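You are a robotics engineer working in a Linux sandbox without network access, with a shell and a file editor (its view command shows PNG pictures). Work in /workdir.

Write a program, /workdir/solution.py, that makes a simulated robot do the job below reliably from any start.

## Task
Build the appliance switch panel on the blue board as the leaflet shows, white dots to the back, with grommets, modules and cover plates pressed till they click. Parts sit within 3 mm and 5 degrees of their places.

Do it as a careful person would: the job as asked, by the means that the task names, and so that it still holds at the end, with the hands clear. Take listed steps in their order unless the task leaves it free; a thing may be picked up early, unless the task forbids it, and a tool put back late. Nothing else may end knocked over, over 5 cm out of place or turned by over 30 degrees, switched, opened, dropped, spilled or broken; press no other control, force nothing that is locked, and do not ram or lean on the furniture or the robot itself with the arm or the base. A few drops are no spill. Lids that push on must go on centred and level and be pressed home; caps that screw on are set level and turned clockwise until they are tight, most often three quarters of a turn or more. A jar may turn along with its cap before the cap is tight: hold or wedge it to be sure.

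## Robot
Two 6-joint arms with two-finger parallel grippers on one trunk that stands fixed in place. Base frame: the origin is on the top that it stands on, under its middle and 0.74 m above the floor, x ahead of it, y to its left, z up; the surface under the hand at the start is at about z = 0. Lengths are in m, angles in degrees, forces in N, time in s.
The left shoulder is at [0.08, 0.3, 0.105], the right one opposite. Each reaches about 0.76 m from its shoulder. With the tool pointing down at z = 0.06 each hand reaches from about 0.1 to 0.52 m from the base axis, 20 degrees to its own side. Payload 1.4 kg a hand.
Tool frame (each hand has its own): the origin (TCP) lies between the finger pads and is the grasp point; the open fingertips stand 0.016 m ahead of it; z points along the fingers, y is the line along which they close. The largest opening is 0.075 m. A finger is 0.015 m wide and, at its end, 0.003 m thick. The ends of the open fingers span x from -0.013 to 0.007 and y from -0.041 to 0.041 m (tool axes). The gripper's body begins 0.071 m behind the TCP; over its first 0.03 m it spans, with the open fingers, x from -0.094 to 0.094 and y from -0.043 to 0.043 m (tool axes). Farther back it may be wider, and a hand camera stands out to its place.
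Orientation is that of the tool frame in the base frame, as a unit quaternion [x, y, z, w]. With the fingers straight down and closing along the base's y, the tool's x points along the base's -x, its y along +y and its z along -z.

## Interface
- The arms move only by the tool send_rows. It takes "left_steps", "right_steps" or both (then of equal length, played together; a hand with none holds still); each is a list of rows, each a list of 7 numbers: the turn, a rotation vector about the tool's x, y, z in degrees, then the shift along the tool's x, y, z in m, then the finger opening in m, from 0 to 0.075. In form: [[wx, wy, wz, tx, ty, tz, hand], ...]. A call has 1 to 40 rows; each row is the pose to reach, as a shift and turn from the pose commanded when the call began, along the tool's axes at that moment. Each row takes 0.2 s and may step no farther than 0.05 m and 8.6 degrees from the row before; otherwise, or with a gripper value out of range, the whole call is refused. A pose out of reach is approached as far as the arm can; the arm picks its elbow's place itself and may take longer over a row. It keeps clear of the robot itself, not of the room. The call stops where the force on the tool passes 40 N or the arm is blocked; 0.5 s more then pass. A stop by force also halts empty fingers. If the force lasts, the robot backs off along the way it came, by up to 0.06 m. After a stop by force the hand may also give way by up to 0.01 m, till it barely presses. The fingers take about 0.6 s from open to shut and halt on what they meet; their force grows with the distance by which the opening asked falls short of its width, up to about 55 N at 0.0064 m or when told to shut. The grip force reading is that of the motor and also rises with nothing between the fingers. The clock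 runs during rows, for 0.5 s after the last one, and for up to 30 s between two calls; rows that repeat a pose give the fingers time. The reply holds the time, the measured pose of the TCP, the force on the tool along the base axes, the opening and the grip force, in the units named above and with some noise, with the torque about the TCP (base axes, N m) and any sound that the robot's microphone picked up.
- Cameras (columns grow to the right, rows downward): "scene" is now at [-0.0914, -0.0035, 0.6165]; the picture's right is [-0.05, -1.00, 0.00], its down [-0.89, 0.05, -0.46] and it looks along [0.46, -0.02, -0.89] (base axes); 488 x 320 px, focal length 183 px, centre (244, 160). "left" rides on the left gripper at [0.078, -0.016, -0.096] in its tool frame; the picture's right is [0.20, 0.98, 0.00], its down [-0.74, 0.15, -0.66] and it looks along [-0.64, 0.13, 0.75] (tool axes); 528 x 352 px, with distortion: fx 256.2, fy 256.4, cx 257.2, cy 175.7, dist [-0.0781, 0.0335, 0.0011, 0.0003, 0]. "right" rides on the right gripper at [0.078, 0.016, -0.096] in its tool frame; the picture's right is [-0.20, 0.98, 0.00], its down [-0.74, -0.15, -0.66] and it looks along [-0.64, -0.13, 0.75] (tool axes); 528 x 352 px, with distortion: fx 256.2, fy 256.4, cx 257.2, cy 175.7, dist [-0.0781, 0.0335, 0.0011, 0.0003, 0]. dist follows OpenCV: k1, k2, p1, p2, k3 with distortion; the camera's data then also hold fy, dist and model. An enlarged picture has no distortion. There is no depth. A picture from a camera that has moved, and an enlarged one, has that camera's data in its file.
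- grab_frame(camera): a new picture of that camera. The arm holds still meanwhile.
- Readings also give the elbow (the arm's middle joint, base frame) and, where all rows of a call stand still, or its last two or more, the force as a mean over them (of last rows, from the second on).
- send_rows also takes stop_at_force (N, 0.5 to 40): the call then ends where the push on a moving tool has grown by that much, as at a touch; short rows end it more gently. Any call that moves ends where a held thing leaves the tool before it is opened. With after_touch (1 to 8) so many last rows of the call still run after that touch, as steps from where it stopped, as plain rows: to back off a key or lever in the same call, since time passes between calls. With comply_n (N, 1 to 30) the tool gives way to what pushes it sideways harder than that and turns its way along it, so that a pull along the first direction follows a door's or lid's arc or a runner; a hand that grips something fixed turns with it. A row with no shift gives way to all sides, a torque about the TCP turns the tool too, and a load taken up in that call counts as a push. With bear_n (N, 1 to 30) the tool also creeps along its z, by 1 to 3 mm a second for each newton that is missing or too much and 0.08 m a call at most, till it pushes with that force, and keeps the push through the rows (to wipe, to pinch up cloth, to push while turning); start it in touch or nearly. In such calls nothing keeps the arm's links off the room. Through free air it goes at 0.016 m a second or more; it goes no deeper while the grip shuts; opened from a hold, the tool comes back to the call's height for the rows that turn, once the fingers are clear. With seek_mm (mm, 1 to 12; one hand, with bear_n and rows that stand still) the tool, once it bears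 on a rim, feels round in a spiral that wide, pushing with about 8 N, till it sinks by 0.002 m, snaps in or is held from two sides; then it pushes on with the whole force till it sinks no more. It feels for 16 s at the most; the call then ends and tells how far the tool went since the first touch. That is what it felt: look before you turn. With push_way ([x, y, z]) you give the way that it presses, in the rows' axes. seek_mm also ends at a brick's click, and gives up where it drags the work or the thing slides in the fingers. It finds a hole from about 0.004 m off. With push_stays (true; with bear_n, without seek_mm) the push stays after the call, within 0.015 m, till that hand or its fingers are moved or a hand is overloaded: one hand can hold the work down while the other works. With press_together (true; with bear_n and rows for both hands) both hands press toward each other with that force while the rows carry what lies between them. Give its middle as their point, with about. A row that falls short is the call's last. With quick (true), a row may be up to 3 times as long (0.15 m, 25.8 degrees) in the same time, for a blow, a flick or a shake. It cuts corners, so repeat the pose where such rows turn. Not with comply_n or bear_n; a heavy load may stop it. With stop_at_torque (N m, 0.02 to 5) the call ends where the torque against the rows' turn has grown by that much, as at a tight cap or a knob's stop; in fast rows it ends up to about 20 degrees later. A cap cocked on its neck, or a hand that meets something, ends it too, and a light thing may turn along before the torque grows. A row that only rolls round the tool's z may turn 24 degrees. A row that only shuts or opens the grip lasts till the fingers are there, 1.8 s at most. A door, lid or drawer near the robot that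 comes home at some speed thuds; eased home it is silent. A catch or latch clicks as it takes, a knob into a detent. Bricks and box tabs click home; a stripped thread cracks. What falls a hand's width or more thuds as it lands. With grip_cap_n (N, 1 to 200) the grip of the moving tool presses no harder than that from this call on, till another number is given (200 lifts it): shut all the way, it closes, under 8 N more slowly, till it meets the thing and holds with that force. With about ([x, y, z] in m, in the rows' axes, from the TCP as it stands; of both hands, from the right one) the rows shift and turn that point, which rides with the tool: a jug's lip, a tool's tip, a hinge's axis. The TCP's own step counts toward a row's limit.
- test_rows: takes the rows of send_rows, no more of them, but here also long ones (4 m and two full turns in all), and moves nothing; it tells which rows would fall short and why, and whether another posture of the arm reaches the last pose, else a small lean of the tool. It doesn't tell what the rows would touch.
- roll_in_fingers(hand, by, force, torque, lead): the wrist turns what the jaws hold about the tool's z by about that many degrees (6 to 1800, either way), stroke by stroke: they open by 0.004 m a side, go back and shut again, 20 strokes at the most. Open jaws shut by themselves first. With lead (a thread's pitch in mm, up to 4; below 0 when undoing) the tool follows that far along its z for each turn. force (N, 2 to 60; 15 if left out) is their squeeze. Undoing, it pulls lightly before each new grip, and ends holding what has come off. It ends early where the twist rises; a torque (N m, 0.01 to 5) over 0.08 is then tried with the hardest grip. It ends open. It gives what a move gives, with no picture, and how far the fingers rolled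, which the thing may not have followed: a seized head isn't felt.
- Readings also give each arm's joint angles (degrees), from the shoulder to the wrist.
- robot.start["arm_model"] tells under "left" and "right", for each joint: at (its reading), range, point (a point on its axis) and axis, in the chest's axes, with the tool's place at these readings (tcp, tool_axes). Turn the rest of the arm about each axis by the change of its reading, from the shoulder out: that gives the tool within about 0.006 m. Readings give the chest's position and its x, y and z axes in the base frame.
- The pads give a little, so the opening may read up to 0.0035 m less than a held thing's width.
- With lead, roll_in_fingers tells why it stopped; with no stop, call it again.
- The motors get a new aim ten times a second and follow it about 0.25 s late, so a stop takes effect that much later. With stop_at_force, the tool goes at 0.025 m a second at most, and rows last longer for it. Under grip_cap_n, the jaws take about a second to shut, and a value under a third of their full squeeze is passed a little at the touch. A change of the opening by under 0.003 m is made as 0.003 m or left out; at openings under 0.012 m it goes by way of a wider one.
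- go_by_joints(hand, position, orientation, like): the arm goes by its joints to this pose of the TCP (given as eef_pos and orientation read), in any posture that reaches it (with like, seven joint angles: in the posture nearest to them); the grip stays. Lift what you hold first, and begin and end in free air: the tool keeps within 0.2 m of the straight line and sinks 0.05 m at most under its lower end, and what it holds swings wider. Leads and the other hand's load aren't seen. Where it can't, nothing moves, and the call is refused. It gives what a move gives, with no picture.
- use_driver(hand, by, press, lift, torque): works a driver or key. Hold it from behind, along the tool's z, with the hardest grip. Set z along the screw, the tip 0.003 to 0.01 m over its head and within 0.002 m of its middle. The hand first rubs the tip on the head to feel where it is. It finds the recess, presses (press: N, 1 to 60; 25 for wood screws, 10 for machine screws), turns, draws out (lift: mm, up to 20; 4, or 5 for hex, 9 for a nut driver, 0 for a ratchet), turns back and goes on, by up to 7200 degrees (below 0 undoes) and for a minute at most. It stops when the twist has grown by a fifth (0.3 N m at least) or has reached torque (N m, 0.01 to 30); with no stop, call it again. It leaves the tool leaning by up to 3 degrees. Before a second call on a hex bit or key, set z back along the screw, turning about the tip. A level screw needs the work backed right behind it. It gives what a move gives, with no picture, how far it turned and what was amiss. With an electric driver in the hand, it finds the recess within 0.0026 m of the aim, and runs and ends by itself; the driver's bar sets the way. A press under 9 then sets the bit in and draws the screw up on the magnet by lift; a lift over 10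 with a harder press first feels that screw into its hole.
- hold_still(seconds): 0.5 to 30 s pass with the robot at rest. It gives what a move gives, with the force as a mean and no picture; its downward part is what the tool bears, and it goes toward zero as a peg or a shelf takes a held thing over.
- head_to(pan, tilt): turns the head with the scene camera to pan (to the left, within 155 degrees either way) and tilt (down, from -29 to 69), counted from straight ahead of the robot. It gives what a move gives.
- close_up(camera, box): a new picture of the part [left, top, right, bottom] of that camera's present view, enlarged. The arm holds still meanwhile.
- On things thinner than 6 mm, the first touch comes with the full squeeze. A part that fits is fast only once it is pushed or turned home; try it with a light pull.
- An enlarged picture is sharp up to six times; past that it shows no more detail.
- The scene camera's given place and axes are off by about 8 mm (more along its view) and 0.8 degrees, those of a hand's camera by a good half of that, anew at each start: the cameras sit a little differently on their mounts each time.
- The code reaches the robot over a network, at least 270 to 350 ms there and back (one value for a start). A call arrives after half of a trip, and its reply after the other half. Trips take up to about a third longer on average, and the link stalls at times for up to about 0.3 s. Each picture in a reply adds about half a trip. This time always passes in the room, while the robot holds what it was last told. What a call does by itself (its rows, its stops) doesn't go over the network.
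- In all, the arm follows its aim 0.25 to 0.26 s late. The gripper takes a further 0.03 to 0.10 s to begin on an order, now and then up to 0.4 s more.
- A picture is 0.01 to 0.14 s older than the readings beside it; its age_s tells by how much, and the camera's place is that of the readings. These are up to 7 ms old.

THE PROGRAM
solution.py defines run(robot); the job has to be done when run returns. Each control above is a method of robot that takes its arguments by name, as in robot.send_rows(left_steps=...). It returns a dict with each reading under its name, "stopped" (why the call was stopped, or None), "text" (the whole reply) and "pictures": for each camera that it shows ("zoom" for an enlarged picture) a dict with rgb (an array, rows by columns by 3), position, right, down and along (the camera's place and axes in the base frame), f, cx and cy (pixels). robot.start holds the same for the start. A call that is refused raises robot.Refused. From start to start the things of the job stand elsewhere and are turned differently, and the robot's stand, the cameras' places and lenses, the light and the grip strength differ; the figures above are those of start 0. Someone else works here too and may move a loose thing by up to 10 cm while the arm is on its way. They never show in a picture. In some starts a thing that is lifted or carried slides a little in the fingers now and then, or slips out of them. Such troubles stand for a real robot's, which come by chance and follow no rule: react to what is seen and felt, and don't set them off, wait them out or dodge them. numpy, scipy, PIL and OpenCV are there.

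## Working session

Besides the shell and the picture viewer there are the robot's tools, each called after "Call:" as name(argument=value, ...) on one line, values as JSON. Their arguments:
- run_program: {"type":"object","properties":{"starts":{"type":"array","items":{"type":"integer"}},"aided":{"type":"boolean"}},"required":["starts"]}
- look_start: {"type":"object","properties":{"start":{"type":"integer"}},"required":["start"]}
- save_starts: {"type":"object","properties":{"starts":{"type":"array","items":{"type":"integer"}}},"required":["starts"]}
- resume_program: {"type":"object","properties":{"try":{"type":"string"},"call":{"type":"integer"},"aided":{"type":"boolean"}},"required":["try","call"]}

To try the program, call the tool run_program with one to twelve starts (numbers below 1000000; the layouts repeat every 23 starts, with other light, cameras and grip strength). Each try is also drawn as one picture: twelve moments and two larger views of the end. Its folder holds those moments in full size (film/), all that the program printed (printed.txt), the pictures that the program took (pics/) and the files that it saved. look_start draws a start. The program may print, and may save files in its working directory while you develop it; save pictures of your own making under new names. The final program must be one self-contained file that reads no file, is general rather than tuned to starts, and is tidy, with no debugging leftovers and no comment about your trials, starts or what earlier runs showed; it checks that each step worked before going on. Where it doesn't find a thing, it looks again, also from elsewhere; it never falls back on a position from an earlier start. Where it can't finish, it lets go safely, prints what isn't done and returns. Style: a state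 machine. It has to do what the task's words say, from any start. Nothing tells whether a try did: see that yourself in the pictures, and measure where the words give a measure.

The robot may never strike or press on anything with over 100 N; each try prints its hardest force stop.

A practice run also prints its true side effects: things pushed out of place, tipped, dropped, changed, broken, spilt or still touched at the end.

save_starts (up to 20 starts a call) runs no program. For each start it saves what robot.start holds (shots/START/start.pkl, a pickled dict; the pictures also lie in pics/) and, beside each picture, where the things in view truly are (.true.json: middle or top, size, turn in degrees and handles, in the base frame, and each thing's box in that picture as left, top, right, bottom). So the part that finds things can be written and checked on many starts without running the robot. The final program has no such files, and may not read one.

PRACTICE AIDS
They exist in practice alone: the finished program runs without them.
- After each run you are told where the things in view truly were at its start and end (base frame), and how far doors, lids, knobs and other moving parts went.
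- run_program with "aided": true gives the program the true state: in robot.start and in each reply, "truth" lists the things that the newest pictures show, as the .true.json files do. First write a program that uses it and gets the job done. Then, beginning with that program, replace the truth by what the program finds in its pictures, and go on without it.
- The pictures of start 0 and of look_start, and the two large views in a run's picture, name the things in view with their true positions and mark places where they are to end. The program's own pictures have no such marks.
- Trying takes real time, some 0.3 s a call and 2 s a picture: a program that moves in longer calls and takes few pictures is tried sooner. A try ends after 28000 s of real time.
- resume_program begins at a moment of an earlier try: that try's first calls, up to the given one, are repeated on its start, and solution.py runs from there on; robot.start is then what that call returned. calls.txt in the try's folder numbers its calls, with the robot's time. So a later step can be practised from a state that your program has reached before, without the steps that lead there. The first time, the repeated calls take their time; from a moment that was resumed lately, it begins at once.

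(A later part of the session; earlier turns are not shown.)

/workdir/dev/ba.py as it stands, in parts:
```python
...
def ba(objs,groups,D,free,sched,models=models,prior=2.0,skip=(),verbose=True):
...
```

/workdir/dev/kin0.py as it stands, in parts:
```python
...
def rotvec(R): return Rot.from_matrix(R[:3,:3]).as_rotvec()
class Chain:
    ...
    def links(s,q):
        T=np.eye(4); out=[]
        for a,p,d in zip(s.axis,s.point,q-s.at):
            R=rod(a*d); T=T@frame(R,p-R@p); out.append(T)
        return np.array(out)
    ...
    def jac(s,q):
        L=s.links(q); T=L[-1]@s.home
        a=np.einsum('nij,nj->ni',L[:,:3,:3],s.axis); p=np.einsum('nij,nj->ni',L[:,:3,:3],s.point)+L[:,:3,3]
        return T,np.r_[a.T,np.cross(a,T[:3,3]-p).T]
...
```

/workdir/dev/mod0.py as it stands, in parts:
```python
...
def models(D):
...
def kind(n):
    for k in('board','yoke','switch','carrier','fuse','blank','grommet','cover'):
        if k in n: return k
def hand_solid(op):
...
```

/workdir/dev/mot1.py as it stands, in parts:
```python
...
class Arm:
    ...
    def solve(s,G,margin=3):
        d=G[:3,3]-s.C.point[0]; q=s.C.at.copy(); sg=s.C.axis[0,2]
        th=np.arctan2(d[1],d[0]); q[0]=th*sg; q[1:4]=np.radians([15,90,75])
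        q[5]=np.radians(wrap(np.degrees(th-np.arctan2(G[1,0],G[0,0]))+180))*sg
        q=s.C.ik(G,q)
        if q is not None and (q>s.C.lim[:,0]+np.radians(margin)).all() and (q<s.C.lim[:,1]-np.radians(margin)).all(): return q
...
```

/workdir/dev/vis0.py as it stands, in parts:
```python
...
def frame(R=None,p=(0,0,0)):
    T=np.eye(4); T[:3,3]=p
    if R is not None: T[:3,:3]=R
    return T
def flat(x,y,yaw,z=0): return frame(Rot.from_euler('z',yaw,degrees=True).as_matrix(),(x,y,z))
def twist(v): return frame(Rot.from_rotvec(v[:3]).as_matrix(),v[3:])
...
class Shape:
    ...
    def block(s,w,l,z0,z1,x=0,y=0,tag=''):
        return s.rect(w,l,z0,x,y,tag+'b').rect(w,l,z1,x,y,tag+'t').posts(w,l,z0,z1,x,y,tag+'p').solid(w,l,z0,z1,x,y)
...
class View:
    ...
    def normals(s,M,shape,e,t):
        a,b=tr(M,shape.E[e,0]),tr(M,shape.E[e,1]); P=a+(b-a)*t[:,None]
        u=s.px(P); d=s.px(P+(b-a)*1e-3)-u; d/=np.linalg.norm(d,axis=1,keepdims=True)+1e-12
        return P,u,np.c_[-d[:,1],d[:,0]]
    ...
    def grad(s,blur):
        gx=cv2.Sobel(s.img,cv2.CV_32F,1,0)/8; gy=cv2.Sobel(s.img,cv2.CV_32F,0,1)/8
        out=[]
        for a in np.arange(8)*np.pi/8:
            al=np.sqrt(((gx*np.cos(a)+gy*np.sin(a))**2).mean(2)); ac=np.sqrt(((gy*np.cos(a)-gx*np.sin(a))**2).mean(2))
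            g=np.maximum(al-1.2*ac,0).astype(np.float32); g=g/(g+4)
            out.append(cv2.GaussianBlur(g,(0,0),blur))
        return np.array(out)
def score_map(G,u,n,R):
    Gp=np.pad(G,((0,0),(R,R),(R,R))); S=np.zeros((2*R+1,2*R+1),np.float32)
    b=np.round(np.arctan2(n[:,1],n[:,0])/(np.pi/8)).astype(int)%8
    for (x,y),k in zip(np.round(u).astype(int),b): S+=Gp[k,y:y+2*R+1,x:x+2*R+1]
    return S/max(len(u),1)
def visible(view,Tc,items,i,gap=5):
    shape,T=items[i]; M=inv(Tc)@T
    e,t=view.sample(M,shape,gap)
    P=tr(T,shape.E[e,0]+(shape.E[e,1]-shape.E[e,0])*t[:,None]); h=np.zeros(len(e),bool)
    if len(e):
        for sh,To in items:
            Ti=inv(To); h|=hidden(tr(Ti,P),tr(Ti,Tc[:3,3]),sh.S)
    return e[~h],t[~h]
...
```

View /workdir/pics/m.png

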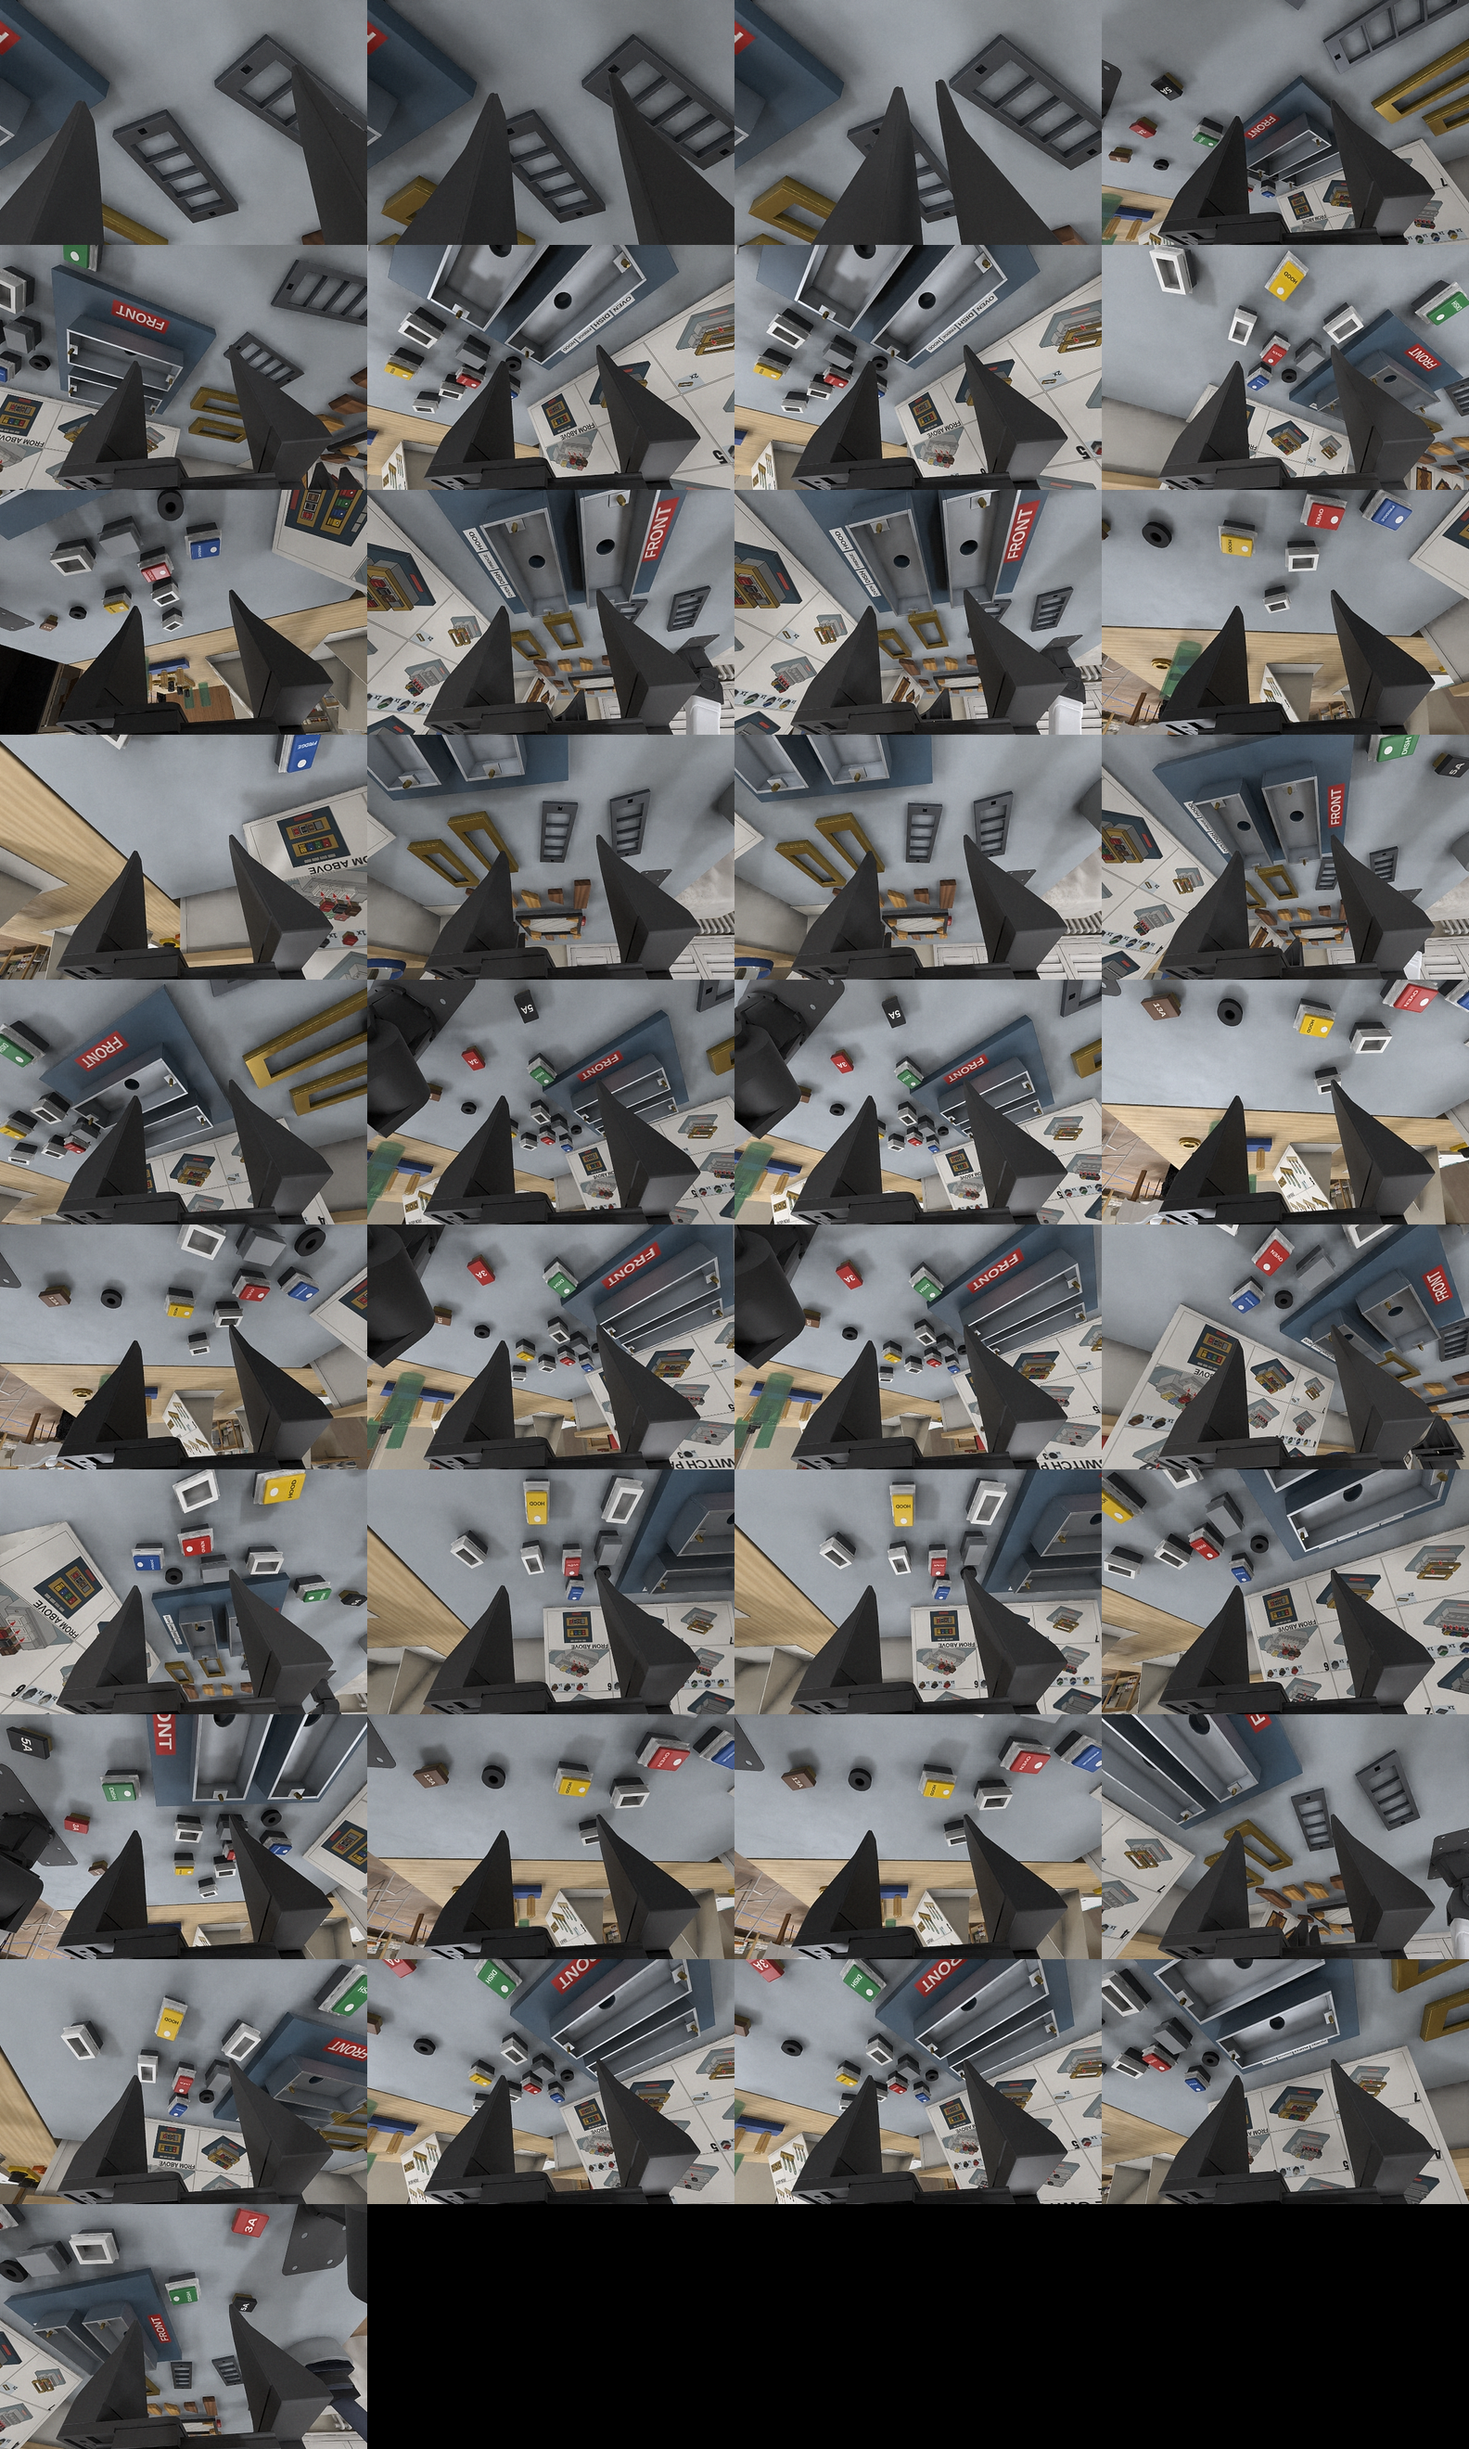

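```bash
cd /workdir && cat dev/cal1.py; python3 - <<'E'
import pickle,sys,numpy as np
sys.path.insert(0,'dev')
objs,groups,D=pickle.load(open('dev/cal4.pkl','rb'))
print({k:round(float(v),2) for k,v in D.items()})
pickle.dump(D,open('dev/D4.pkl','wb'))
st,LOG=pickle.load(open('runs/011_start1/log.pkl','rb'))
l=[l for l in LOG if l[0]=='pic'][5]
print(l[5]); print({k:v for k,v in l[3].items() if k!='rgb'})
print(st['arm_model']['right'])
print(st['text'][:3000])
E
rm dev/cal1.pkl dev/cal2.pkl dev/cal3.pkl; df -h /workdir | tail -1
```

```text
import sys,pickle,json; sys.path.insert(0,'/workdir/dev')
from mod0 import *
from PIL import Image
st,LOG=pickle.load(open('/workdir/runs/008_start0/log.pkl','rb'))
th=json.load(open('/workdir/shots/0/pics/000_scene.true.json'))['things']
th.append(dict(name='white fuse module',centre=[0.327,-0.492,0],yaw=-93))
objs=[(kind(t['name']),flat(*t['centre'][:2],t['yaw'])) for t in th]
groups=[]
for l in LOG:
    if l[0]=='pic' and l[2].startswith('cal'):
        if l[2]=='cal_full': groups.append(dict(views=[],r=l[4]))
        groups[-1]['views'].append(View(l[3]))
M=models(D0)
ims=[]
for g in groups:
    v=g['views'][0]; r=g['r']
    tool=frame(Rot.from_quat(r['right_orientation']).as_matrix(),r['right_eef_pos']); g['hand']=inv(v.T)@tool; g['tool']=tool
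    G=v.grad(2.0); best=(0,)
    for roll in np.arange(-6,6.1,1.5):
        Tc=v.T@twist([0,0,np.radians(roll),0,0,0])
        items=[(M[k],T) for k,T in objs]+[(hand_solid(.075),Tc@g['hand'])]
        U=[];N=[]
        for i,(sh,T) in enumerate(items[:-1]):
            e,t=visible(v,Tc,items,i); _,u,n=v.normals(inv(Tc)@T,sh,e,t);U.append(u);N.append(n)
        S=score_map(G,np.concatenate(U),np.concatenate(N),35)
        j=np.unravel_index(S.argmax(),S.shape)
        if S.max()>best[0]: best=(S.max(),roll,j[1]-35,j[0]-35,Tc)
    print(best[:4])
    g['T']=best[4]@twist([best[3]/v.f*.85,-best[2]/v.f*.85,0,0,0,0])
    ims.append(overlay(v,g['T'],[(M[k],T) for k,T in objs]+[(hand_solid(.075),g['T']@g['hand'])],k=2,gap=2))
pickle.dump((objs,groups),open('/workdir/dev/cal1.pkl','wb'))
Image.fromarray(np.vstack([np.hstack(ims[0:2]),np.hstack([ims[4],ims[9]])])).save('/workdir/pics/m.png')
{'bt': 20.91, 'bw': 140.04, 'bl': 55.94, 'bh': 55.53, 'wall': 2.72, 'by0': -39.9, 'by1': 40.18, 'floor': 23.68, 'hole': 19.89, 'pinx': 63.57, 'lugw': 9.17, 'lugl': 13.78, 'lugz': 55.59, 'pin': 2.0, 'lx': 0.92, 'ly': -94.16, 'lw': 67.82, 'll': 20.14, 'tw': 26.27, 'tl': 14.35, 'ty': 96.48, 'tp': 28.05, 'yw': 140.0, 'yl': 50.0, 'yh': 8.0, 'ww': 25.56, 'wl': 36.34, 'pitch': 27.96, 'sq': 5.94, 'sqx': 63.6, 'mbw': 23.54, 'mbl': 34.63, 'mbh': 20.42, 'mfw': 26.7, 'mfl': 42.1, 'mfh': 23.01, 'mhw': 23.69, 'mhl': 35.37, 'mhh': 30.33, 'mrw': 19.64, 'mrl': 30.99, 'mrh': 37.71, 'dot': 7.24, 'doty': 9.03, 'fh': 35.0, 'fcw': 15.23, 'fcl': 26.26, 'fcz': 18.0, 'cw': 18.51, 'cl': 28.27, 'ch': 22.0, 'cz': 12.88, 'cbw': 13.83, 'cbl': 24.47, 'gd': 26.98, 'gh': 15.0, 'gz': 5.93, 'gs': 18.5, 'gi': 11.21, 'kw': 152.0, 'kl': 59.0, 'kh': 16.0, 'kww': 112.77, 'kwl': 39.94, 'kt': 2.99, 'mc': 2.55, 'cc': 1.66, 'gc': 2.0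, 'fhw': 23.87, 'fhl': 35.86, 'bhw': 23.3, 'bhl': 35.65, 'bhh': 34.66, 'lugx': 62.87, 'pinz': 65.99}
[{'name': 'blue mounting board', 'centre': [0.371, -0.151, 0.033], 'size': [0.2, 0.22, 0.066], 'yaw': -90.0, 'tilt': 0, 'foot_top_z': [0.0, 0.066]}, {'name': 'grid yoke', 'centre': [0.163, 0.058, 0.004], 'size': [0.14, 0.05, 0.008], 'yaw': -78.0, 'tilt': 0, 'foot_top_z': [0.0, 0.008]}, {'name': 'grid yoke', 'centre': [0.284, 0.059, 0.004], 'size': [0.14, 0.05, 0.008], 'yaw': -100.0, 'tilt': 0, 'foot_top_z': [0.0, 0.008]}, {'name': 'black fuse carrier', 'centre': [0.144, -0.175, 0.011], 'size': [0.019, 0.029, 0.022], 'yaw': -111.0, 'tilt': 0, 'foot_top_z': [0.0, 0.022]}, {'name': 'red fuse carrier', 'centre': [0.145, -0.282, 0.011], 'size': [0.019, 0.029, 0.022], 'yaw': -113.0, 'tilt': 0, 'foot_top_z': [0.0, 0.022]}, {'name': 'brass cover plate', 'centre': [0.406, 0.07, 0.008], 'size': [0.152, 0.059, 0.016], 'yaw': -85.0, 'tilt': 0, 'foot_top_z': [0.0, 0.016]}, {'name': 'cable grommet', 'centre': [0.432, -0.286, 0.008], 'size': [0.027, 0.027, 0.015], 'yaw': -83.0, 'tilt': 0, 'foot_top_z': [0.0, 0.015]}, {'name': 'brass cover plate', 'centre': [0.512, 0.117, 0.008], 'size': [0.152, 0.059, 0.016], 'yaw': -88.0, 'tilt': 0, 'foot_top_z': [0.0, 0.016]}, {'name': 'red switch module', 'centre': [0.388, -0.343, 0.019], 'size': [0.027, 0.042, 0.037], 'yaw': -91.0, 'tilt': 0, 'foot_top_z': [0.0, 0.037]}, {'name': 'green switch module', 'centre': [0.223, -0.221, 0.019], 'size': [0.027, 0.042, 0.037], 'yaw': -89.0, 'tilt': 0, 'foot_top_z': [0.0, 0.037]}, {'name': 'blue switch module', 'centre': [0.455, -0.333, 0.019], 'size': [0.027, 0.042, 0.037], 'yaw': -101.0, 'tilt': 0, 'foot_top_z': [0.0, 0.037]}, {'name': 'yellow switch module', 'centre': [0.3, -0.385, 0.019], 'size': [0.027, 0.042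, 0.037], 'yaw': -94.0, 'tilt': 0, 'foot_top_z': [0.0, 0.037]}, {'name': 'grey blank module', 'centre': [0.369, -0.293, 0.018], 'size': [0.027, 0.042, 0.035], 'yaw': -94.0, 'tilt': 0, 'foot_top_z': [0.0, 0.035]}, {'name': 'white fuse module', 'centre': [0.304, -0.294, 0.018], 'size': [0.027, 0.042, 0.035], 'yaw': -100.0, 'tilt': 0, 'foot_top_z': [0.0, 0.035]}, {'name': 'white fuse module', 'centre': [0.379, -0.398, 0.018], 'size': [0.027, 0.042, 0.035], 'yaw': -81.0, 'tilt': 0, 'foot_top_z': [0.0, 0.035]}, {'name': 'white fuse module', 'centre': [0.358, -0.484, 0.018], 'size': [0.027, 0.042, 0.035], 'yaw': -65.0, 'tilt': 0, 'foot_top_z': [0.0, 0.035]}]
{'position': array([ 0.3413, -0.1061,  0.2129]), 'right': array([0.7456, 0.6661, 0.0197]), 'down': array([ 0.4544, -0.5298,  0.7161]), 'along': array([ 0.4874, -0.525 , -0.6977]), 'f': 244.6, 'cx': 257.4, 'cy': 177.4, 'age_s': 0.085}
{'at': [0.34, 26.64, 0.0, 73.48, 82.06, 89.74, 0.43], 'range': [[-148.0, 173.0], [-88.0, 118.0], [0.0, 0.0], [2.0, 175.0], [-88.0, 88.0], [2.0, 178.0], [-118.0, 118.0]], 'point': [[0.06, -0.3, -0.0409], [0.08, -0.2999, 0.0], [0.08, -0.2999, 0.0], [0.1984, -0.2992, 0.236], [0.4501, -0.2977, 0.2521], [0.4868, -0.2975, 0.1766], [0.4459, -0.2976, 0.1428]], 'axis': [[0.0, 0.0, 1.0], [-0.0059, 1.0, 0.0], [0.0, 0.0, 0.0], [-0.0059, 1.0, 0.0], [-0.0059, 1.0, 0.0], [-0.9993, -0.0059, 0.0379], [-0.0379, 0.0042, -0.9993]], 'slides': [False, False, False, False, False, False, False], 'tcp': [0.397, -0.2969, 0.0136], 'tool_axes': [[-0.9993, 0.0015, 0.0379], [0.0017, 1.0, 0.0042], [-0.0379, 0.0042, -0.9993]]}
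clock: 0.0
left_eef_pos: [0.3963, 0.2966, 0.1098]
left_orientation: [0.0, 1.0, -0.002, -0.013]
left_contact_force: [0.0, -1.1, 0.2]
left_wrist_torque: [0.03, 0.0, 0.01]
left_opening: 0.075
left_grip_force: 0.1
left_joint angles: [0.4, 25.7, 0.0, 76.7, 79.1, 89.7, 0.4]
left_elbow: [0.1949, 0.299, 0.343]
right_eef_pos: [0.397, -0.2969, 0.1186]
right_orientation: [0.001, 1.0, 0.002, -0.019]
right_contact_force: [0.4, 0.2, -0.2]
right_wrist_torque: [0.01, 0.06, 0.01]
right_opening: 0.075
right_grip_force: 0.0
right_joint angles: [0.3, 26.6, 0.0, 73.5, 82.1, 89.7, 0.4]
right_elbow: [0.1981, -0.2989, 0.3411]
chest position: [0.0, 0.0001, 0.1051]
chest axes: [[1.0, 0.0, 0.0], [0.0, 1.0, 0.0], [0.0, 0.0, 1.0]]
head pan, tilt: [-22.5, 62.7]
/dev/vda        252G  1.8G   80G   3% /
```

```bash
cd /workdir && cat > dev/cal5.py <<'E'
import sys,pickle,json; sys.path.insert(0,'/workdir/dev')
from ba import *
run=sys.argv[1]
D=pickle.load(open('/workdir/dev/D4.pkl','rb'))
st,LOG=pickle.load(open(f'/workdir/runs/{run}/log.pkl','rb'))
pics=[l for l in LOG if l[0]=='pic' and l[2]=='cal_full']
th={}
for i,l in enumerate(pics):
    for t in l[5]:
        if kind(t['name']) and any(w in t['name'] for w in('mounting board','grid yoke','module','fuse carrier','cable grommet','brass cover')):
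            th.setdefault((t['name'],tuple(t['centre'][:2]),t['yaw']),[]).append(i)
for k,v in th.items(): print(k,v[0],v[-1],len(v))
objs=[(kind(n),flat(*c,y)) for n,c,y in th]
M=models(D); groups=[]
for l in pics:
    v=View(l[3]); r=l[4]; g=dict(views=[v],r=r); groups.append(g)
    tool=frame(Rot.from_quat(r['right_orientation']).as_matrix(),r['right_eef_pos']); g['hand']=inv(v.T)@tool; g['tool']=tool
    G=v.grad(2.0); best=(0,)
    for roll in np.arange(-6,6.1,1.5):
        Tc=v.T@twist([0,0,np.radians(roll),0,0,0])
        items=[(M[k],T) for k,T in objs]+[(hand_solid(.075),Tc@g['hand'])]
        U=[];N=[]
        for i,(sh,T) in enumerate(items[:-1]):
            e,t=visible(v,Tc,items,i); _,u,n=v.normals(inv(Tc)@T,sh,e,t);U.append(u);N.append(n)
        S=score_map(G,np.concatenate(U),np.concatenate(N),35)
        j=np.unravel_index(S.argmax(),S.shape)
        if S.max()>best[0]: best=(S.max(),roll,j[1]-35,j[0]-35,Tc)
    g['T']=best[4]@twist([best[3]/v.f*.85,-best[2]/v.f*.85,0,0,0,0])
ba(objs,groups,D,[],[(4,1,0),(3,1,0),(3,1,0),(2,1,0),(2,1,0),(1.5,1,0),(1.2,1,0),(1,1,0),(.8,1,0),(.6,1,0),(.5,1,0),(.4,1,0)],verbose=True)
out=[]
for g in groups:
    v=g['views'][0]
    print(np.round(np.degrees(Rot.from_matrix(g['T'][:3,:3]@v.T[:3,:3].T).as_rotvec()),2),np.round((g['T'][:3,3]-v.T[:3,3])*1e3,1),g['r']['right_joint angles'])
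    out.append(dict(T=g['T'],Tr=v.T,tool=g['tool'],r=g['r']))
pickle.dump((st,objs,out),open(f'/workdir/dev/cal5_{run}.pkl','wb'))
E
(python3 dev/cal5.py 011_start1 > /tmp/c1.txt; python3 dev/cal5.py 011_start13 > /tmp/c13.txt) & python3 dev/cal5.py 011_start4 > /tmp/c4.txt; wait; cut -c1-200 /tmp/c1.txt; head -22 /tmp/c4.txt; head -22 /tmp/c13.txt
```

```text
('blue mounting board', (0.371, -0.151), -90.0) 0 33 34
('grid yoke', (0.163, 0.058), -78.0) 0 33 34
('grid yoke', (0.284, 0.059), -100.0) 0 33 34
('brown fuse carrier', (0.137, -0.396), -73.0) 0 31 14
('black fuse carrier', (0.144, -0.175), -111.0) 0 33 34
('red fuse carrier', (0.145, -0.282), -113.0) 0 33 34
('cable grommet', (0.206, -0.396), -115.0) 0 31 13
('brass cover plate', (0.406, 0.07), -85.0) 0 33 34
('cable grommet', (0.432, -0.286), -83.0) 0 33 34
('brass cover plate', (0.512, 0.117), -88.0) 0 33 34
('red switch module', (0.388, -0.343), -91.0) 0 33 34
('green switch module', (0.223, -0.221), -89.0) 0 33 34
('blue switch module', (0.455, -0.333), -101.0) 0 33 34
('yellow switch module', (0.3, -0.385), -94.0) 0 33 34
('grey blank module', (0.369, -0.293), -94.0) 0 33 34
('white fuse module', (0.304, -0.294), -100.0) 0 33 34
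('white fuse module', (0.379, -0.398), -81.0) 1 33 21
('white fuse module', (0.358, -0.484), -65.0) 1 33 20
4 27122 0.912 1.48
3 26095 0.904 1.018
3 26158 0.904 1.016
2 26147 0.886 0.597
2 26132 0.886 0.595
1.5 26135 0.868 0.424
1.2 26147 0.853 0.36
1 26154 0.838 0.345
0.8 26154 0.818 0.342
0.6 26160 0.786 0.337
0.5 26278 0.767 0.328
0.4 26279 0.752 0.319

blank:bodyb:0.84/23 blank:bodyp:0.74/22 blank:flb:0.75/15 blank:flp:0.55/10 blank:flt:0.54/10 blank:headb:0.68/4 blank:headp:0.72/9 blank:headt:0.83/21 board:foot:0.72/7 board:front:0.72/14 board:hole
[ 0.08 -1.86 -0.22] [-10.    6.5  -4.6] [50.2, 4.6, 0.0, 100.8, 73.9, 94.8, 83.8]
[-0.55 -1.88 -0.21] [-8.7 -0.9 -4.2] [44.1, 7.7, 0.0, 96.0, 75.6, 90.2, 8.8]
[-0.89 -1.38 -0.22] [-7.7  6.4 -4.4] [17.2, 23.8, 0.0, 75.4, 77.8, 93.9, 53.4]
[-0.83 -1.38 -0.54] [-6.8  5.1 -4.2] [17.6, 23.9, 0.0, 74.3, 78.6, 93.8, 54.3]
[-1.61 -0.79 -0.2 ] [-5.5 -5.1  0.1] [-8.2, 4.3, 0.0, 99.4, 74.0, 86.9, -53.6]
[-0.88 -1.63 -0.34] [-1.   5.4 -2.7] [-1.1, 21.1, 0.0, 77.0, 83.4, 105.0, 96.4]
[-1.64 -1.43 -0.6 ] [-0.9 -5.2  0.8] [20.5, 17.4, 0.0, 84.5, 72.8, 75.7, -67.2]
[-1.64 -1.44 -0.34] [-0.8 -3.4  0.7] [20.3, 16.1, 0.0, 85.3, 72.9, 75.7, -67.7]
[-0.96 -0.97 -0.25] [-4.7  5.1 -3.7] [-17.4, 5.7, 0.0, 95.5, 73.0, 97.6, 52.3]
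[-13.95   3.32  -3.14] [ 5.  49.5  9.3] [-20.7, 38.4, 0.0, 50.6, 83.7, 90.2, -7.2]
[-0.91 -2.02 -0.51] [-2.1 -2.9 -0.8] [48.0, 11.8, 0.0, 88.6, 70.8, 80.5, -46.5]
[-0.88 -2.01 -0.48] [-2.1 -2.8 -0.7] [47.8, 10.5, 0.0, 89.5, 71.0, 80.5, -46.6]
[-1.71 -1.5  -0.46] [-1.  -4.7  1.7] [19.4, 4.1, 0.0, 95.8, 75.5, 77.9, -69.1]
[-0.41 -1.48 -0.48] [-8.2  4.2 -4.3] [37.0, 19.6, 0.0, 82.6, 76.0, 92.3, 55.4]
[-0.   -1.8  -0.57] [-7.8  4.4 -4.3] [40.4, -22.5, 0.0, 116.8, 82.5, 96.8, 67.6]
[ 0.04 -1.79 -0.58] [-7.9  4.6 -4.4] [42.4, -22.2, 0.0, 116.3, 83.2, 96.9, 69.8]
[-1.07 -0.79 -0.44] [-4.8  4.2 -3.8] [-25.2, -12.9, 0.0, 112.7, 70.7, 99.0, 42.4]
[-0.86 -1.37 -0.5 ] [-4.7  4.3 -3.5] [-6.4, -12.8, 0.0, 112.5, 72.7, 103.1, 60.3]
[-0.04 -1.88 -0.52] [-7.2  3.4 -4.2] [30.8, -28.4, 0.0, 119.5, 82.4, 102.5, 63.2]
[-0.02 -1.87 -0.49] [-7.4  3.7 -4.6] [33.7, -27.8, 0.0, 118.9, 83.4, 102.8, 66.1]
[-1.78 -0.66 -0.39] [-4.5 -4.5  0.3] [-3.4, 12.9, 0.0, 85.4, 74.6, 79.0, -56.2]
[-1.74 -1.08 -0.16] [-0.4 -5.2  2.6] [-4.5, 15.9, 0.0, 85.4, 78.9, 85.4, -93.4]
[-1.39 -0.52 -0.43] [-7.9 -1.7 -2.3] [-15.0, -1.9, 0.0, 103.2, 68.3, 85.6, -22.8]
[-1.37 -0.62 -0.67] [-8.7 -2.3 -2.5] [-14.9, -3.3, 0.0, 103.9, 68.6, 85.6, -22.5]
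[-0.74 -1.1  -0.56] [-7.4  2.3 -3.6] [11.2, 11.8, 0.0, 86.0, 70.4, 95.7, 25.1]
[-0.79 -1.76 -0.43] [-3.6  6.6 -2.3] [13.4, -7.0, 0.0, 112.1, 74.6, 94.1, 91.2]
[-1.03 -0.94 -0.4 ] [-4.6  4.6 -3.4] [-20.8, -12.5, 0.0, 115.6, 69.9, 98.6, 50.1]
[-1.01 -1.   -0.6 ] [-4.6  3.6 -3.5] [-19.2, -12.5, 0.0, 115.2, 70.6, 98.8, 51.4]
[-0.7  -1.88 -0.53] [-4.2 -3.2 -2.1] [48.2, 12.3, 0.0, 87.0, 74.2, 87.3, -24.8]
[-1.56 -0.68 -0.49] [-7.6 -4.4 -1. ] [-11.3, -1.1, 0.0, 106.5, 70.7, 86.9, -38.7]
[-0.39 -1.61 -0.49] [-7.4  3.6 -4.2] [22.7, -9.1, 0.0, 106.8, 75.0, 100.1, 52.8]
[-0.34 -1.62 -0.55] [-7.3  3.4 -4.1] [24.2, -9.1, 0.0, 105.7, 76.1, 100.2, 54.4]
[-0.82 -1.47 -0.38] [-8.6  4.2 -4.6] [24.0, 23.6, 0.0, 70.1, 79.6, 95.0, 35.9]
[-1.33 -1.85 -0.43] [-1.3 -6.   1.3] [23.2, -23.5, 0.0, 123.3, 76.8, 82.9, -66.3]
('blue mounting board', (0.362, -0.135), -89.0) 0 33 34
('grid yoke', (0.173, -0.013), -126.0) 0 33 34
('grid yoke', (0.308, 0.063), -76.0) 0 33 34
('brown fuse carrier', (0.146, -0.406), -93.0) 0 31 14
('black fuse carrier', (0.114, -0.177), -93.0) 0 33 34
('red fuse carrier', (0.172, -0.343), -126.0) 0 33 34
('cable grommet', (0.24, -0.445), -113.0) 0 33 34
('brass cover plate', (0.405, 0.1), -97.0) 0 33 34
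('cable grommet', (0.474, -0.297), -105.0) 0 33 34
('brass cover plate', (0.49, 0.075), -90.0) 0 33 34
('red switch module', (0.413, -0.342), -110.0) 0 33 34
('green switch module', (0.194, -0.212), -91.0) 0 33 34
('blue switch module', (0.479, -0.443), -73.0) 0 33 34
('yellow switch module', (0.324, -0.391), -95.0) 0 33 34
('grey blank module', (0.386, -0.277), -85.0) 0 33 34
('white fuse module', (0.315, -0.336), -61.0) 0 33 34
('white fuse module', (0.4, -0.419), -96.0) 1 33 20
4 24156 0.902 1.38
3 24137 0.891 0.944
3 24173 0.891 0.951
2 24184 0.868 0.591
2 24196 0.868 0.593
('blue mounting board', (0.317, -0.135), -90.0) 0 33 34
('grid yoke', (0.209, 0.1), -98.0) 0 33 34
('grid yoke', (0.31, 0.103), -89.0) 0 33 34
('brown fuse carrier', (0.144, -0.385), -80.0) 0 31 14
('black fuse carrier', (0.107, -0.158), -100.0) 0 33 34
('red fuse carrier', (0.225, -0.374), -86.0) 0 31 15
('cable grommet', (0.136, -0.431), -73.0) 0 33 34
('brass cover plate', (0.388, 0.074), -94.0) 0 33 34
('cable grommet', (0.463, -0.283), -107.0) 0 33 34
('brass cover plate', (0.563, 0.065), -103.0) 0 33 34
('red switch module', (0.444, -0.36), -86.0) 0 33 34
('green switch module', (0.288, -0.276), -88.0) 0 33 34
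('yellow switch module', (0.309, -0.401), -88.0) 0 33 34
('grey blank module', (0.38, -0.278), -96.0) 0 33 34
('white fuse module', (0.368, -0.333), -85.0) 0 33 34
('white fuse module', (0.371, -0.411), -117.0) 0 33 25
('white fuse module', (0.306, -0.333), -69.0) 1 33 20
('blue switch module', (0.293, -0.495), -89.0) 2 31 14
4 26195 0.902 1.396
3 26130 0.89 0.952
3 26150 0.89 0.952
2 26153 0.867 0.584
```

```bash
cd /workdir && cat > dev/cal6.py <<'E'
import sys,pickle; sys.path.insert(0,'/workdir/dev')
from kin0 import *
np.set_printoptions(precision=2,suppress=True,linewidth=200)
def adj(T):
    R,p=T[:3,:3],T[:3,3]; P=np.array([[0,-p[2],p[1]],[p[2],0,-p[0]],[-p[1],p[0],0]])
    return np.block([[R,0*R],[P@R,R]])
for run in('011_start1','011_start4','011_start13'):
    st,objs,G=pickle.load(open(f'/workdir/dev/cal5_{run}.pkl','rb')); C=Chain(st,'right')
    rows=[];Y=[];qp=None
    for g in G:
        q=np.radians(g['r']['right_joint angles'])[C.J]; T,J=C.jac(q); Tr=g['Tr']
        y=np.r_[rotvec(g['T'][:3,:3]@Tr[:3,:3].T),g['T'][:3,3]-Tr[:3,3]]
        Jc=J.copy(); Jc[3:]+=np.cross(J[:3].T,Tr[:3,3]-T[:3,3]).T
        Jm=np.kron(np.eye(2),Tr[:3,:3])
        L=C.links(q); pts=np.einsum('nij,nj->ni',L[:,:3,:3],C.point)+L[:,:3,3]
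        com=[(pts[1]+pts[2])/2,(pts[2]+pts[3])/2,pts[4],T[:3,3]-T[:3,2]*.1]; m=[1.4,1.,.8,.8]; first=[1,2,3,5]
        tau=np.array([sum(mm*9.81*np.cross(c-pts[j],[0,0,-1])@J[:3,j] for c,mm,f in zip(com,m,first) if f>=j) for j in range(6)])
        sg=np.zeros(6) if qp is None else np.clip((q-qp)/np.radians(.5),-1,1); qp=q
        if np.linalg.norm(y[3:])>.025 or np.linalg.norm(y[:3])>.1: continue
        rows.append(dict(off=Jc,mount=Jm,grav=(Jc*tau)[:,1:4],back=Jc*sg,scale=Jc*(q-C.at),base=np.block([[np.eye(3),np.zeros((3,3))],[np.cross(np.eye(3),Tr[:3,3]-C.point[0]).T,np.eye(3)]]))); Y.append(y)
    Y=np.array(Y); w=np.r_[[1/np.radians(.1)]*3,[1/3e-4]*3]
    print(run,len(Y))
    for keys in(['mount'],['mount','off'],['mount','off','grav'],['mount','off','grav','back'],['mount','off','grav','back','scale'],['mount','off','grav','back','base']):
        A=np.array([np.hstack([r[k] for k in keys]) for r in rows]); n=A.shape[2]
        Aw=(A*w[:,None]).reshape(-1,n); x=np.linalg.solve(Aw.T@Aw+np.eye(n)/.02**2,Aw.T@(Y*w).ravel())
        r=Y-A@x; print(keys,np.degrees(r[:,:3].std(0)),r[:,3:].std(0)*1e3)
        i=0
        if len(keys) in(2,4):
          for k in keys:
            m=rows[0][k].shape[1]; v=x[i:i+m]; i+=m
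            print('    ',k,np.r_[np.degrees(v[:3]),v[3:]*1e3] if k in('mount','base') else np.degrees(v))
E
python3 dev/cal6.py
```

```text
011_start1 33
['mount'] [0.9  0.55 0.12] [0.79 1.85 2.25]
['mount', 'off'] [0.22 0.1  0.11] [0.83 1.8  1.19]
     mount [  0.43  -1.59   1.77   1.86 -10.6    0.12]
     off [ 0.71 -0.78 -0.94  0.48  1.49 -1.34]
['mount', 'off', 'grav'] [0.23 0.11 0.11] [0.68 1.89 0.68]
['mount', 'off', 'grav', 'back'] [0.22 0.11 0.12] [0.65 1.89 0.66]
     mount [  0.43  -1.08   1.04   0.05 -10.6    0.39]
     off [ 0.7  -1.31  1.27  0.12  1.46 -0.48]
     grav [ 0.08 -0.41  1.47]
     back [-0.    0.04  0.02 -0.08 -0.04 -0.02]
['mount', 'off', 'grav', 'back', 'scale'] [0.2  0.11 0.3 ] [0.67 1.14 0.52]
['mount', 'off', 'grav', 'back', 'base'] [0.09 0.05 0.08] [0.33 0.29 0.26]
011_start4 34
['mount'] [0.61 0.89 0.12] [1.42 1.46 2.37]
['mount', 'off'] [0.29 0.12 0.11] [1.23 1.3  0.86]
     mount [ 0.43  0.72 -0.75 -2.12  5.78 -3.89]
     off [ 0.9   0.69  1.48 -1.22  1.5  -1.02]
['mount', 'off', 'grav'] [0.28 0.15 0.11] [1.25 1.31 0.75]
['mount', 'off', 'grav', 'back'] [0.26 0.14 0.11] [1.2  1.   0.75]
     mount [ 0.35  1.02 -1.01 -3.05  5.3  -3.66]
     off [ 0.9   0.83  3.   -1.1   1.5  -0.64]
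     grav [-0.02 -0.3   0.04]
     back [-0.2  -0.02 -0.01  0.01 -0.15  0.01]
['mount', 'off', 'grav', 'back', 'scale'] [0.26 0.19 0.21] [1.   0.7  0.62]
['mount', 'off', 'grav', 'back', 'base'] [0.08 0.08 0.06] [0.32 0.33 0.24]
011_start13 34
['mount'] [0.29 0.19 0.13] [0.57 0.66 0.7 ]
['mount', 'off'] [0.32 0.15 0.13] [0.6  0.6  0.66]
     mount [ 0.23  0.88 -0.72 -1.34 -0.07  3.83]
     off [ 0.05 -0.13 -0.21  0.18 -0.14  0.02]
['mount', 'off', 'grav'] [0.32 0.15 0.13] [0.57 0.56 0.56]
['mount', 'off', 'grav', 'back'] [0.32 0.15 0.12] [0.53 0.45 0.55]
     mount [ 0.19  0.9  -0.76 -1.36 -0.22  3.93]
     off [ 0.05 -0.33  2.67  0.01 -0.15  0.04]
     grav [ 0.03 -0.53  0.8 ]
     back [-0.07 -0.01  0.01 -0.01 -0.09  0.01]
['mount', 'off', 'grav', 'back', 'scale'] [0.29 0.13 0.1 ] [0.52 0.4  0.5 ]
['mount', 'off', 'grav', 'back', 'base'] [0.11 0.13 0.13] [0.47 0.45 0.31]
```

```bash
cd /workdir && sed -i "s/for keys in(.*):$/for keys in(['mount','off','base'],['mount','off','base','grav'],['mount','off','base','back'],['mount','off','grav','back','base']):/; s/if len(keys) in(2,4):/if 1:/; s/np.eye(n)\/.02\*\*2/np.eye(n)\/.015**2/" dev/cal6.py && python3 dev/cal6.py
```

```text
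011_start1 33
['mount', 'off', 'base'] [0.12 0.09 0.11] [0.48 0.57 0.38]
     mount [ 0.5  -0.39  0.45 -1.66 -4.69 -3.9 ]
     off [ 0.22  0.41 -0.46 -0.76  1.45  0.18]
     base [ 0.04 -0.57  0.22 -4.21  0.29 -1.98]
['mount', 'off', 'base', 'grav'] [0.09 0.06 0.11] [0.43 0.5  0.26]
     mount [ 0.51 -0.31  0.3  -2.   -6.21 -2.64]
     off [ 0.21  0.03  0.78 -1.31  1.45  0.33]
     base [ 0.07 -0.64  0.21 -3.63  0.46  1.52]
     grav [ 0.05 -0.14  0.71]
['mount', 'off', 'base', 'back'] [0.12 0.08 0.08] [0.39 0.35 0.31]
     mount [ 0.48 -0.43  0.51 -1.63 -5.11 -3.74]
     off [ 0.22  0.47 -0.6  -0.67  1.45  0.11]
     base [ 0.04 -0.57  0.22 -4.44  0.24 -1.95]
     back [-0.13  0.06  0.02 -0.02 -0.06 -0.02]
['mount', 'off', 'grav', 'back', 'base'] [0.09 0.05 0.08] [0.33 0.29 0.26]
     mount [ 0.5  -0.39  0.4  -1.8  -6.11 -2.93]
     off [ 0.22  0.14  0.74 -1.26  1.46  0.21]
     grav [ 0.04 -0.15  0.7 ]
     back [-0.12  0.01  0.01 -0.01 -0.04 -0.02]
     base [ 0.08 -0.63  0.22 -3.99  0.38  1.06]
011_start4 34
['mount', 'off', 'base'] [0.11 0.12 0.11] [0.52 0.6  0.37]
     mount [ 0.4   0.92 -0.87 -2.77 -0.6   1.48]
     off [ 0.22  0.54 -0.32  1.35  1.35 -1.24]
     base [ 0.02 -0.59  0.22  4.51  3.14 -2.94]
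['mount', 'off', 'base', 'grav'] [0.09 0.08 0.11] [0.42 0.56 0.25]
     mount [ 0.41  0.86 -0.87 -2.65 -2.53  3.05]
     off [ 0.2   0.1  -0.53  1.09  1.32 -1.33]
     base [ 0.02 -0.67  0.2   5.21  3.34  0.19]
     grav [0.06 0.09 0.4 ]
['mount', 'off', 'base', 'back'] [0.1  0.11 0.06] [0.44 0.37 0.27]
     mount [ 0.39  0.99 -0.94 -3.14 -1.25  1.82]
     off [ 0.22  0.62 -0.43  1.39  1.34 -1.15]
     base [ 0.01 -0.6   0.22  4.27  3.1  -2.42]
     back [-0.14  0.07  0.04 -0.   -0.05 -0.03]
['mount', 'off', 'grav', 'back', 'base'] [0.08 0.08 0.06] [0.32 0.34 0.24]
     mount [ 0.4   0.92 -0.92 -2.88 -2.44  2.77]
     off [ 0.2   0.21 -0.34  1.01  1.32 -1.26]
     grav [0.05 0.06 0.41]
     back [-0.14 -0.01  0.01  0.   -0.03 -0.03]
     base [ 0.02 -0.68  0.2   4.81  3.27  0.25]
011_start13 34
['mount', 'off', 'base'] [0.14 0.12 0.13] [0.53 0.65 0.49]
     mount [ 0.23  0.55 -0.34 -0.13  1.51  2.5 ]
     off [-0.02  0.41 -0.83  0.9  -0.26 -0.58]
     base [ 0.05 -0.7  -0.02  1.2   0.39 -5.44]
['mount', 'off', 'base', 'grav'] [0.11 0.13 0.13] [0.52 0.56 0.34]
     mount [ 0.24  0.6  -0.45 -0.33 -0.27  3.98]
     off [-0.04 -0.01 -0.14  0.61 -0.29 -0.51]
     base [ 0.05 -0.77 -0.04  1.86  0.59 -2.43]
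     grav [ 0.05 -0.07  0.46]
['mount', 'off', 'base', 'back'] [0.14 0.12 0.13] [0.47 0.53 0.46]
     mount [ 0.23  0.55 -0.35 -0.26  1.12  2.67]
     off [-0.02  0.47 -0.95  0.98 -0.27 -0.59]
     base [ 0.04 -0.72 -0.02  1.04  0.33 -5.37]
     back [-0.1   0.04  0.03 -0.02 -0.02 -0.01]
['mount', 'off', 'grav', 'back', 'base'] [0.11 0.13 0.13] [0.47 0.45 0.31]
     mount [ 0.24  0.58 -0.45 -0.36 -0.16  3.73]
     off [-0.04  0.05  0.11  0.59 -0.28 -0.52]
     grav [ 0.05 -0.12  0.48]
     back [-0.09 -0.02  0.01 -0.02 -0.   -0.01]
     base [ 0.05 -0.79 -0.04  1.62  0.53 -2.61]
```

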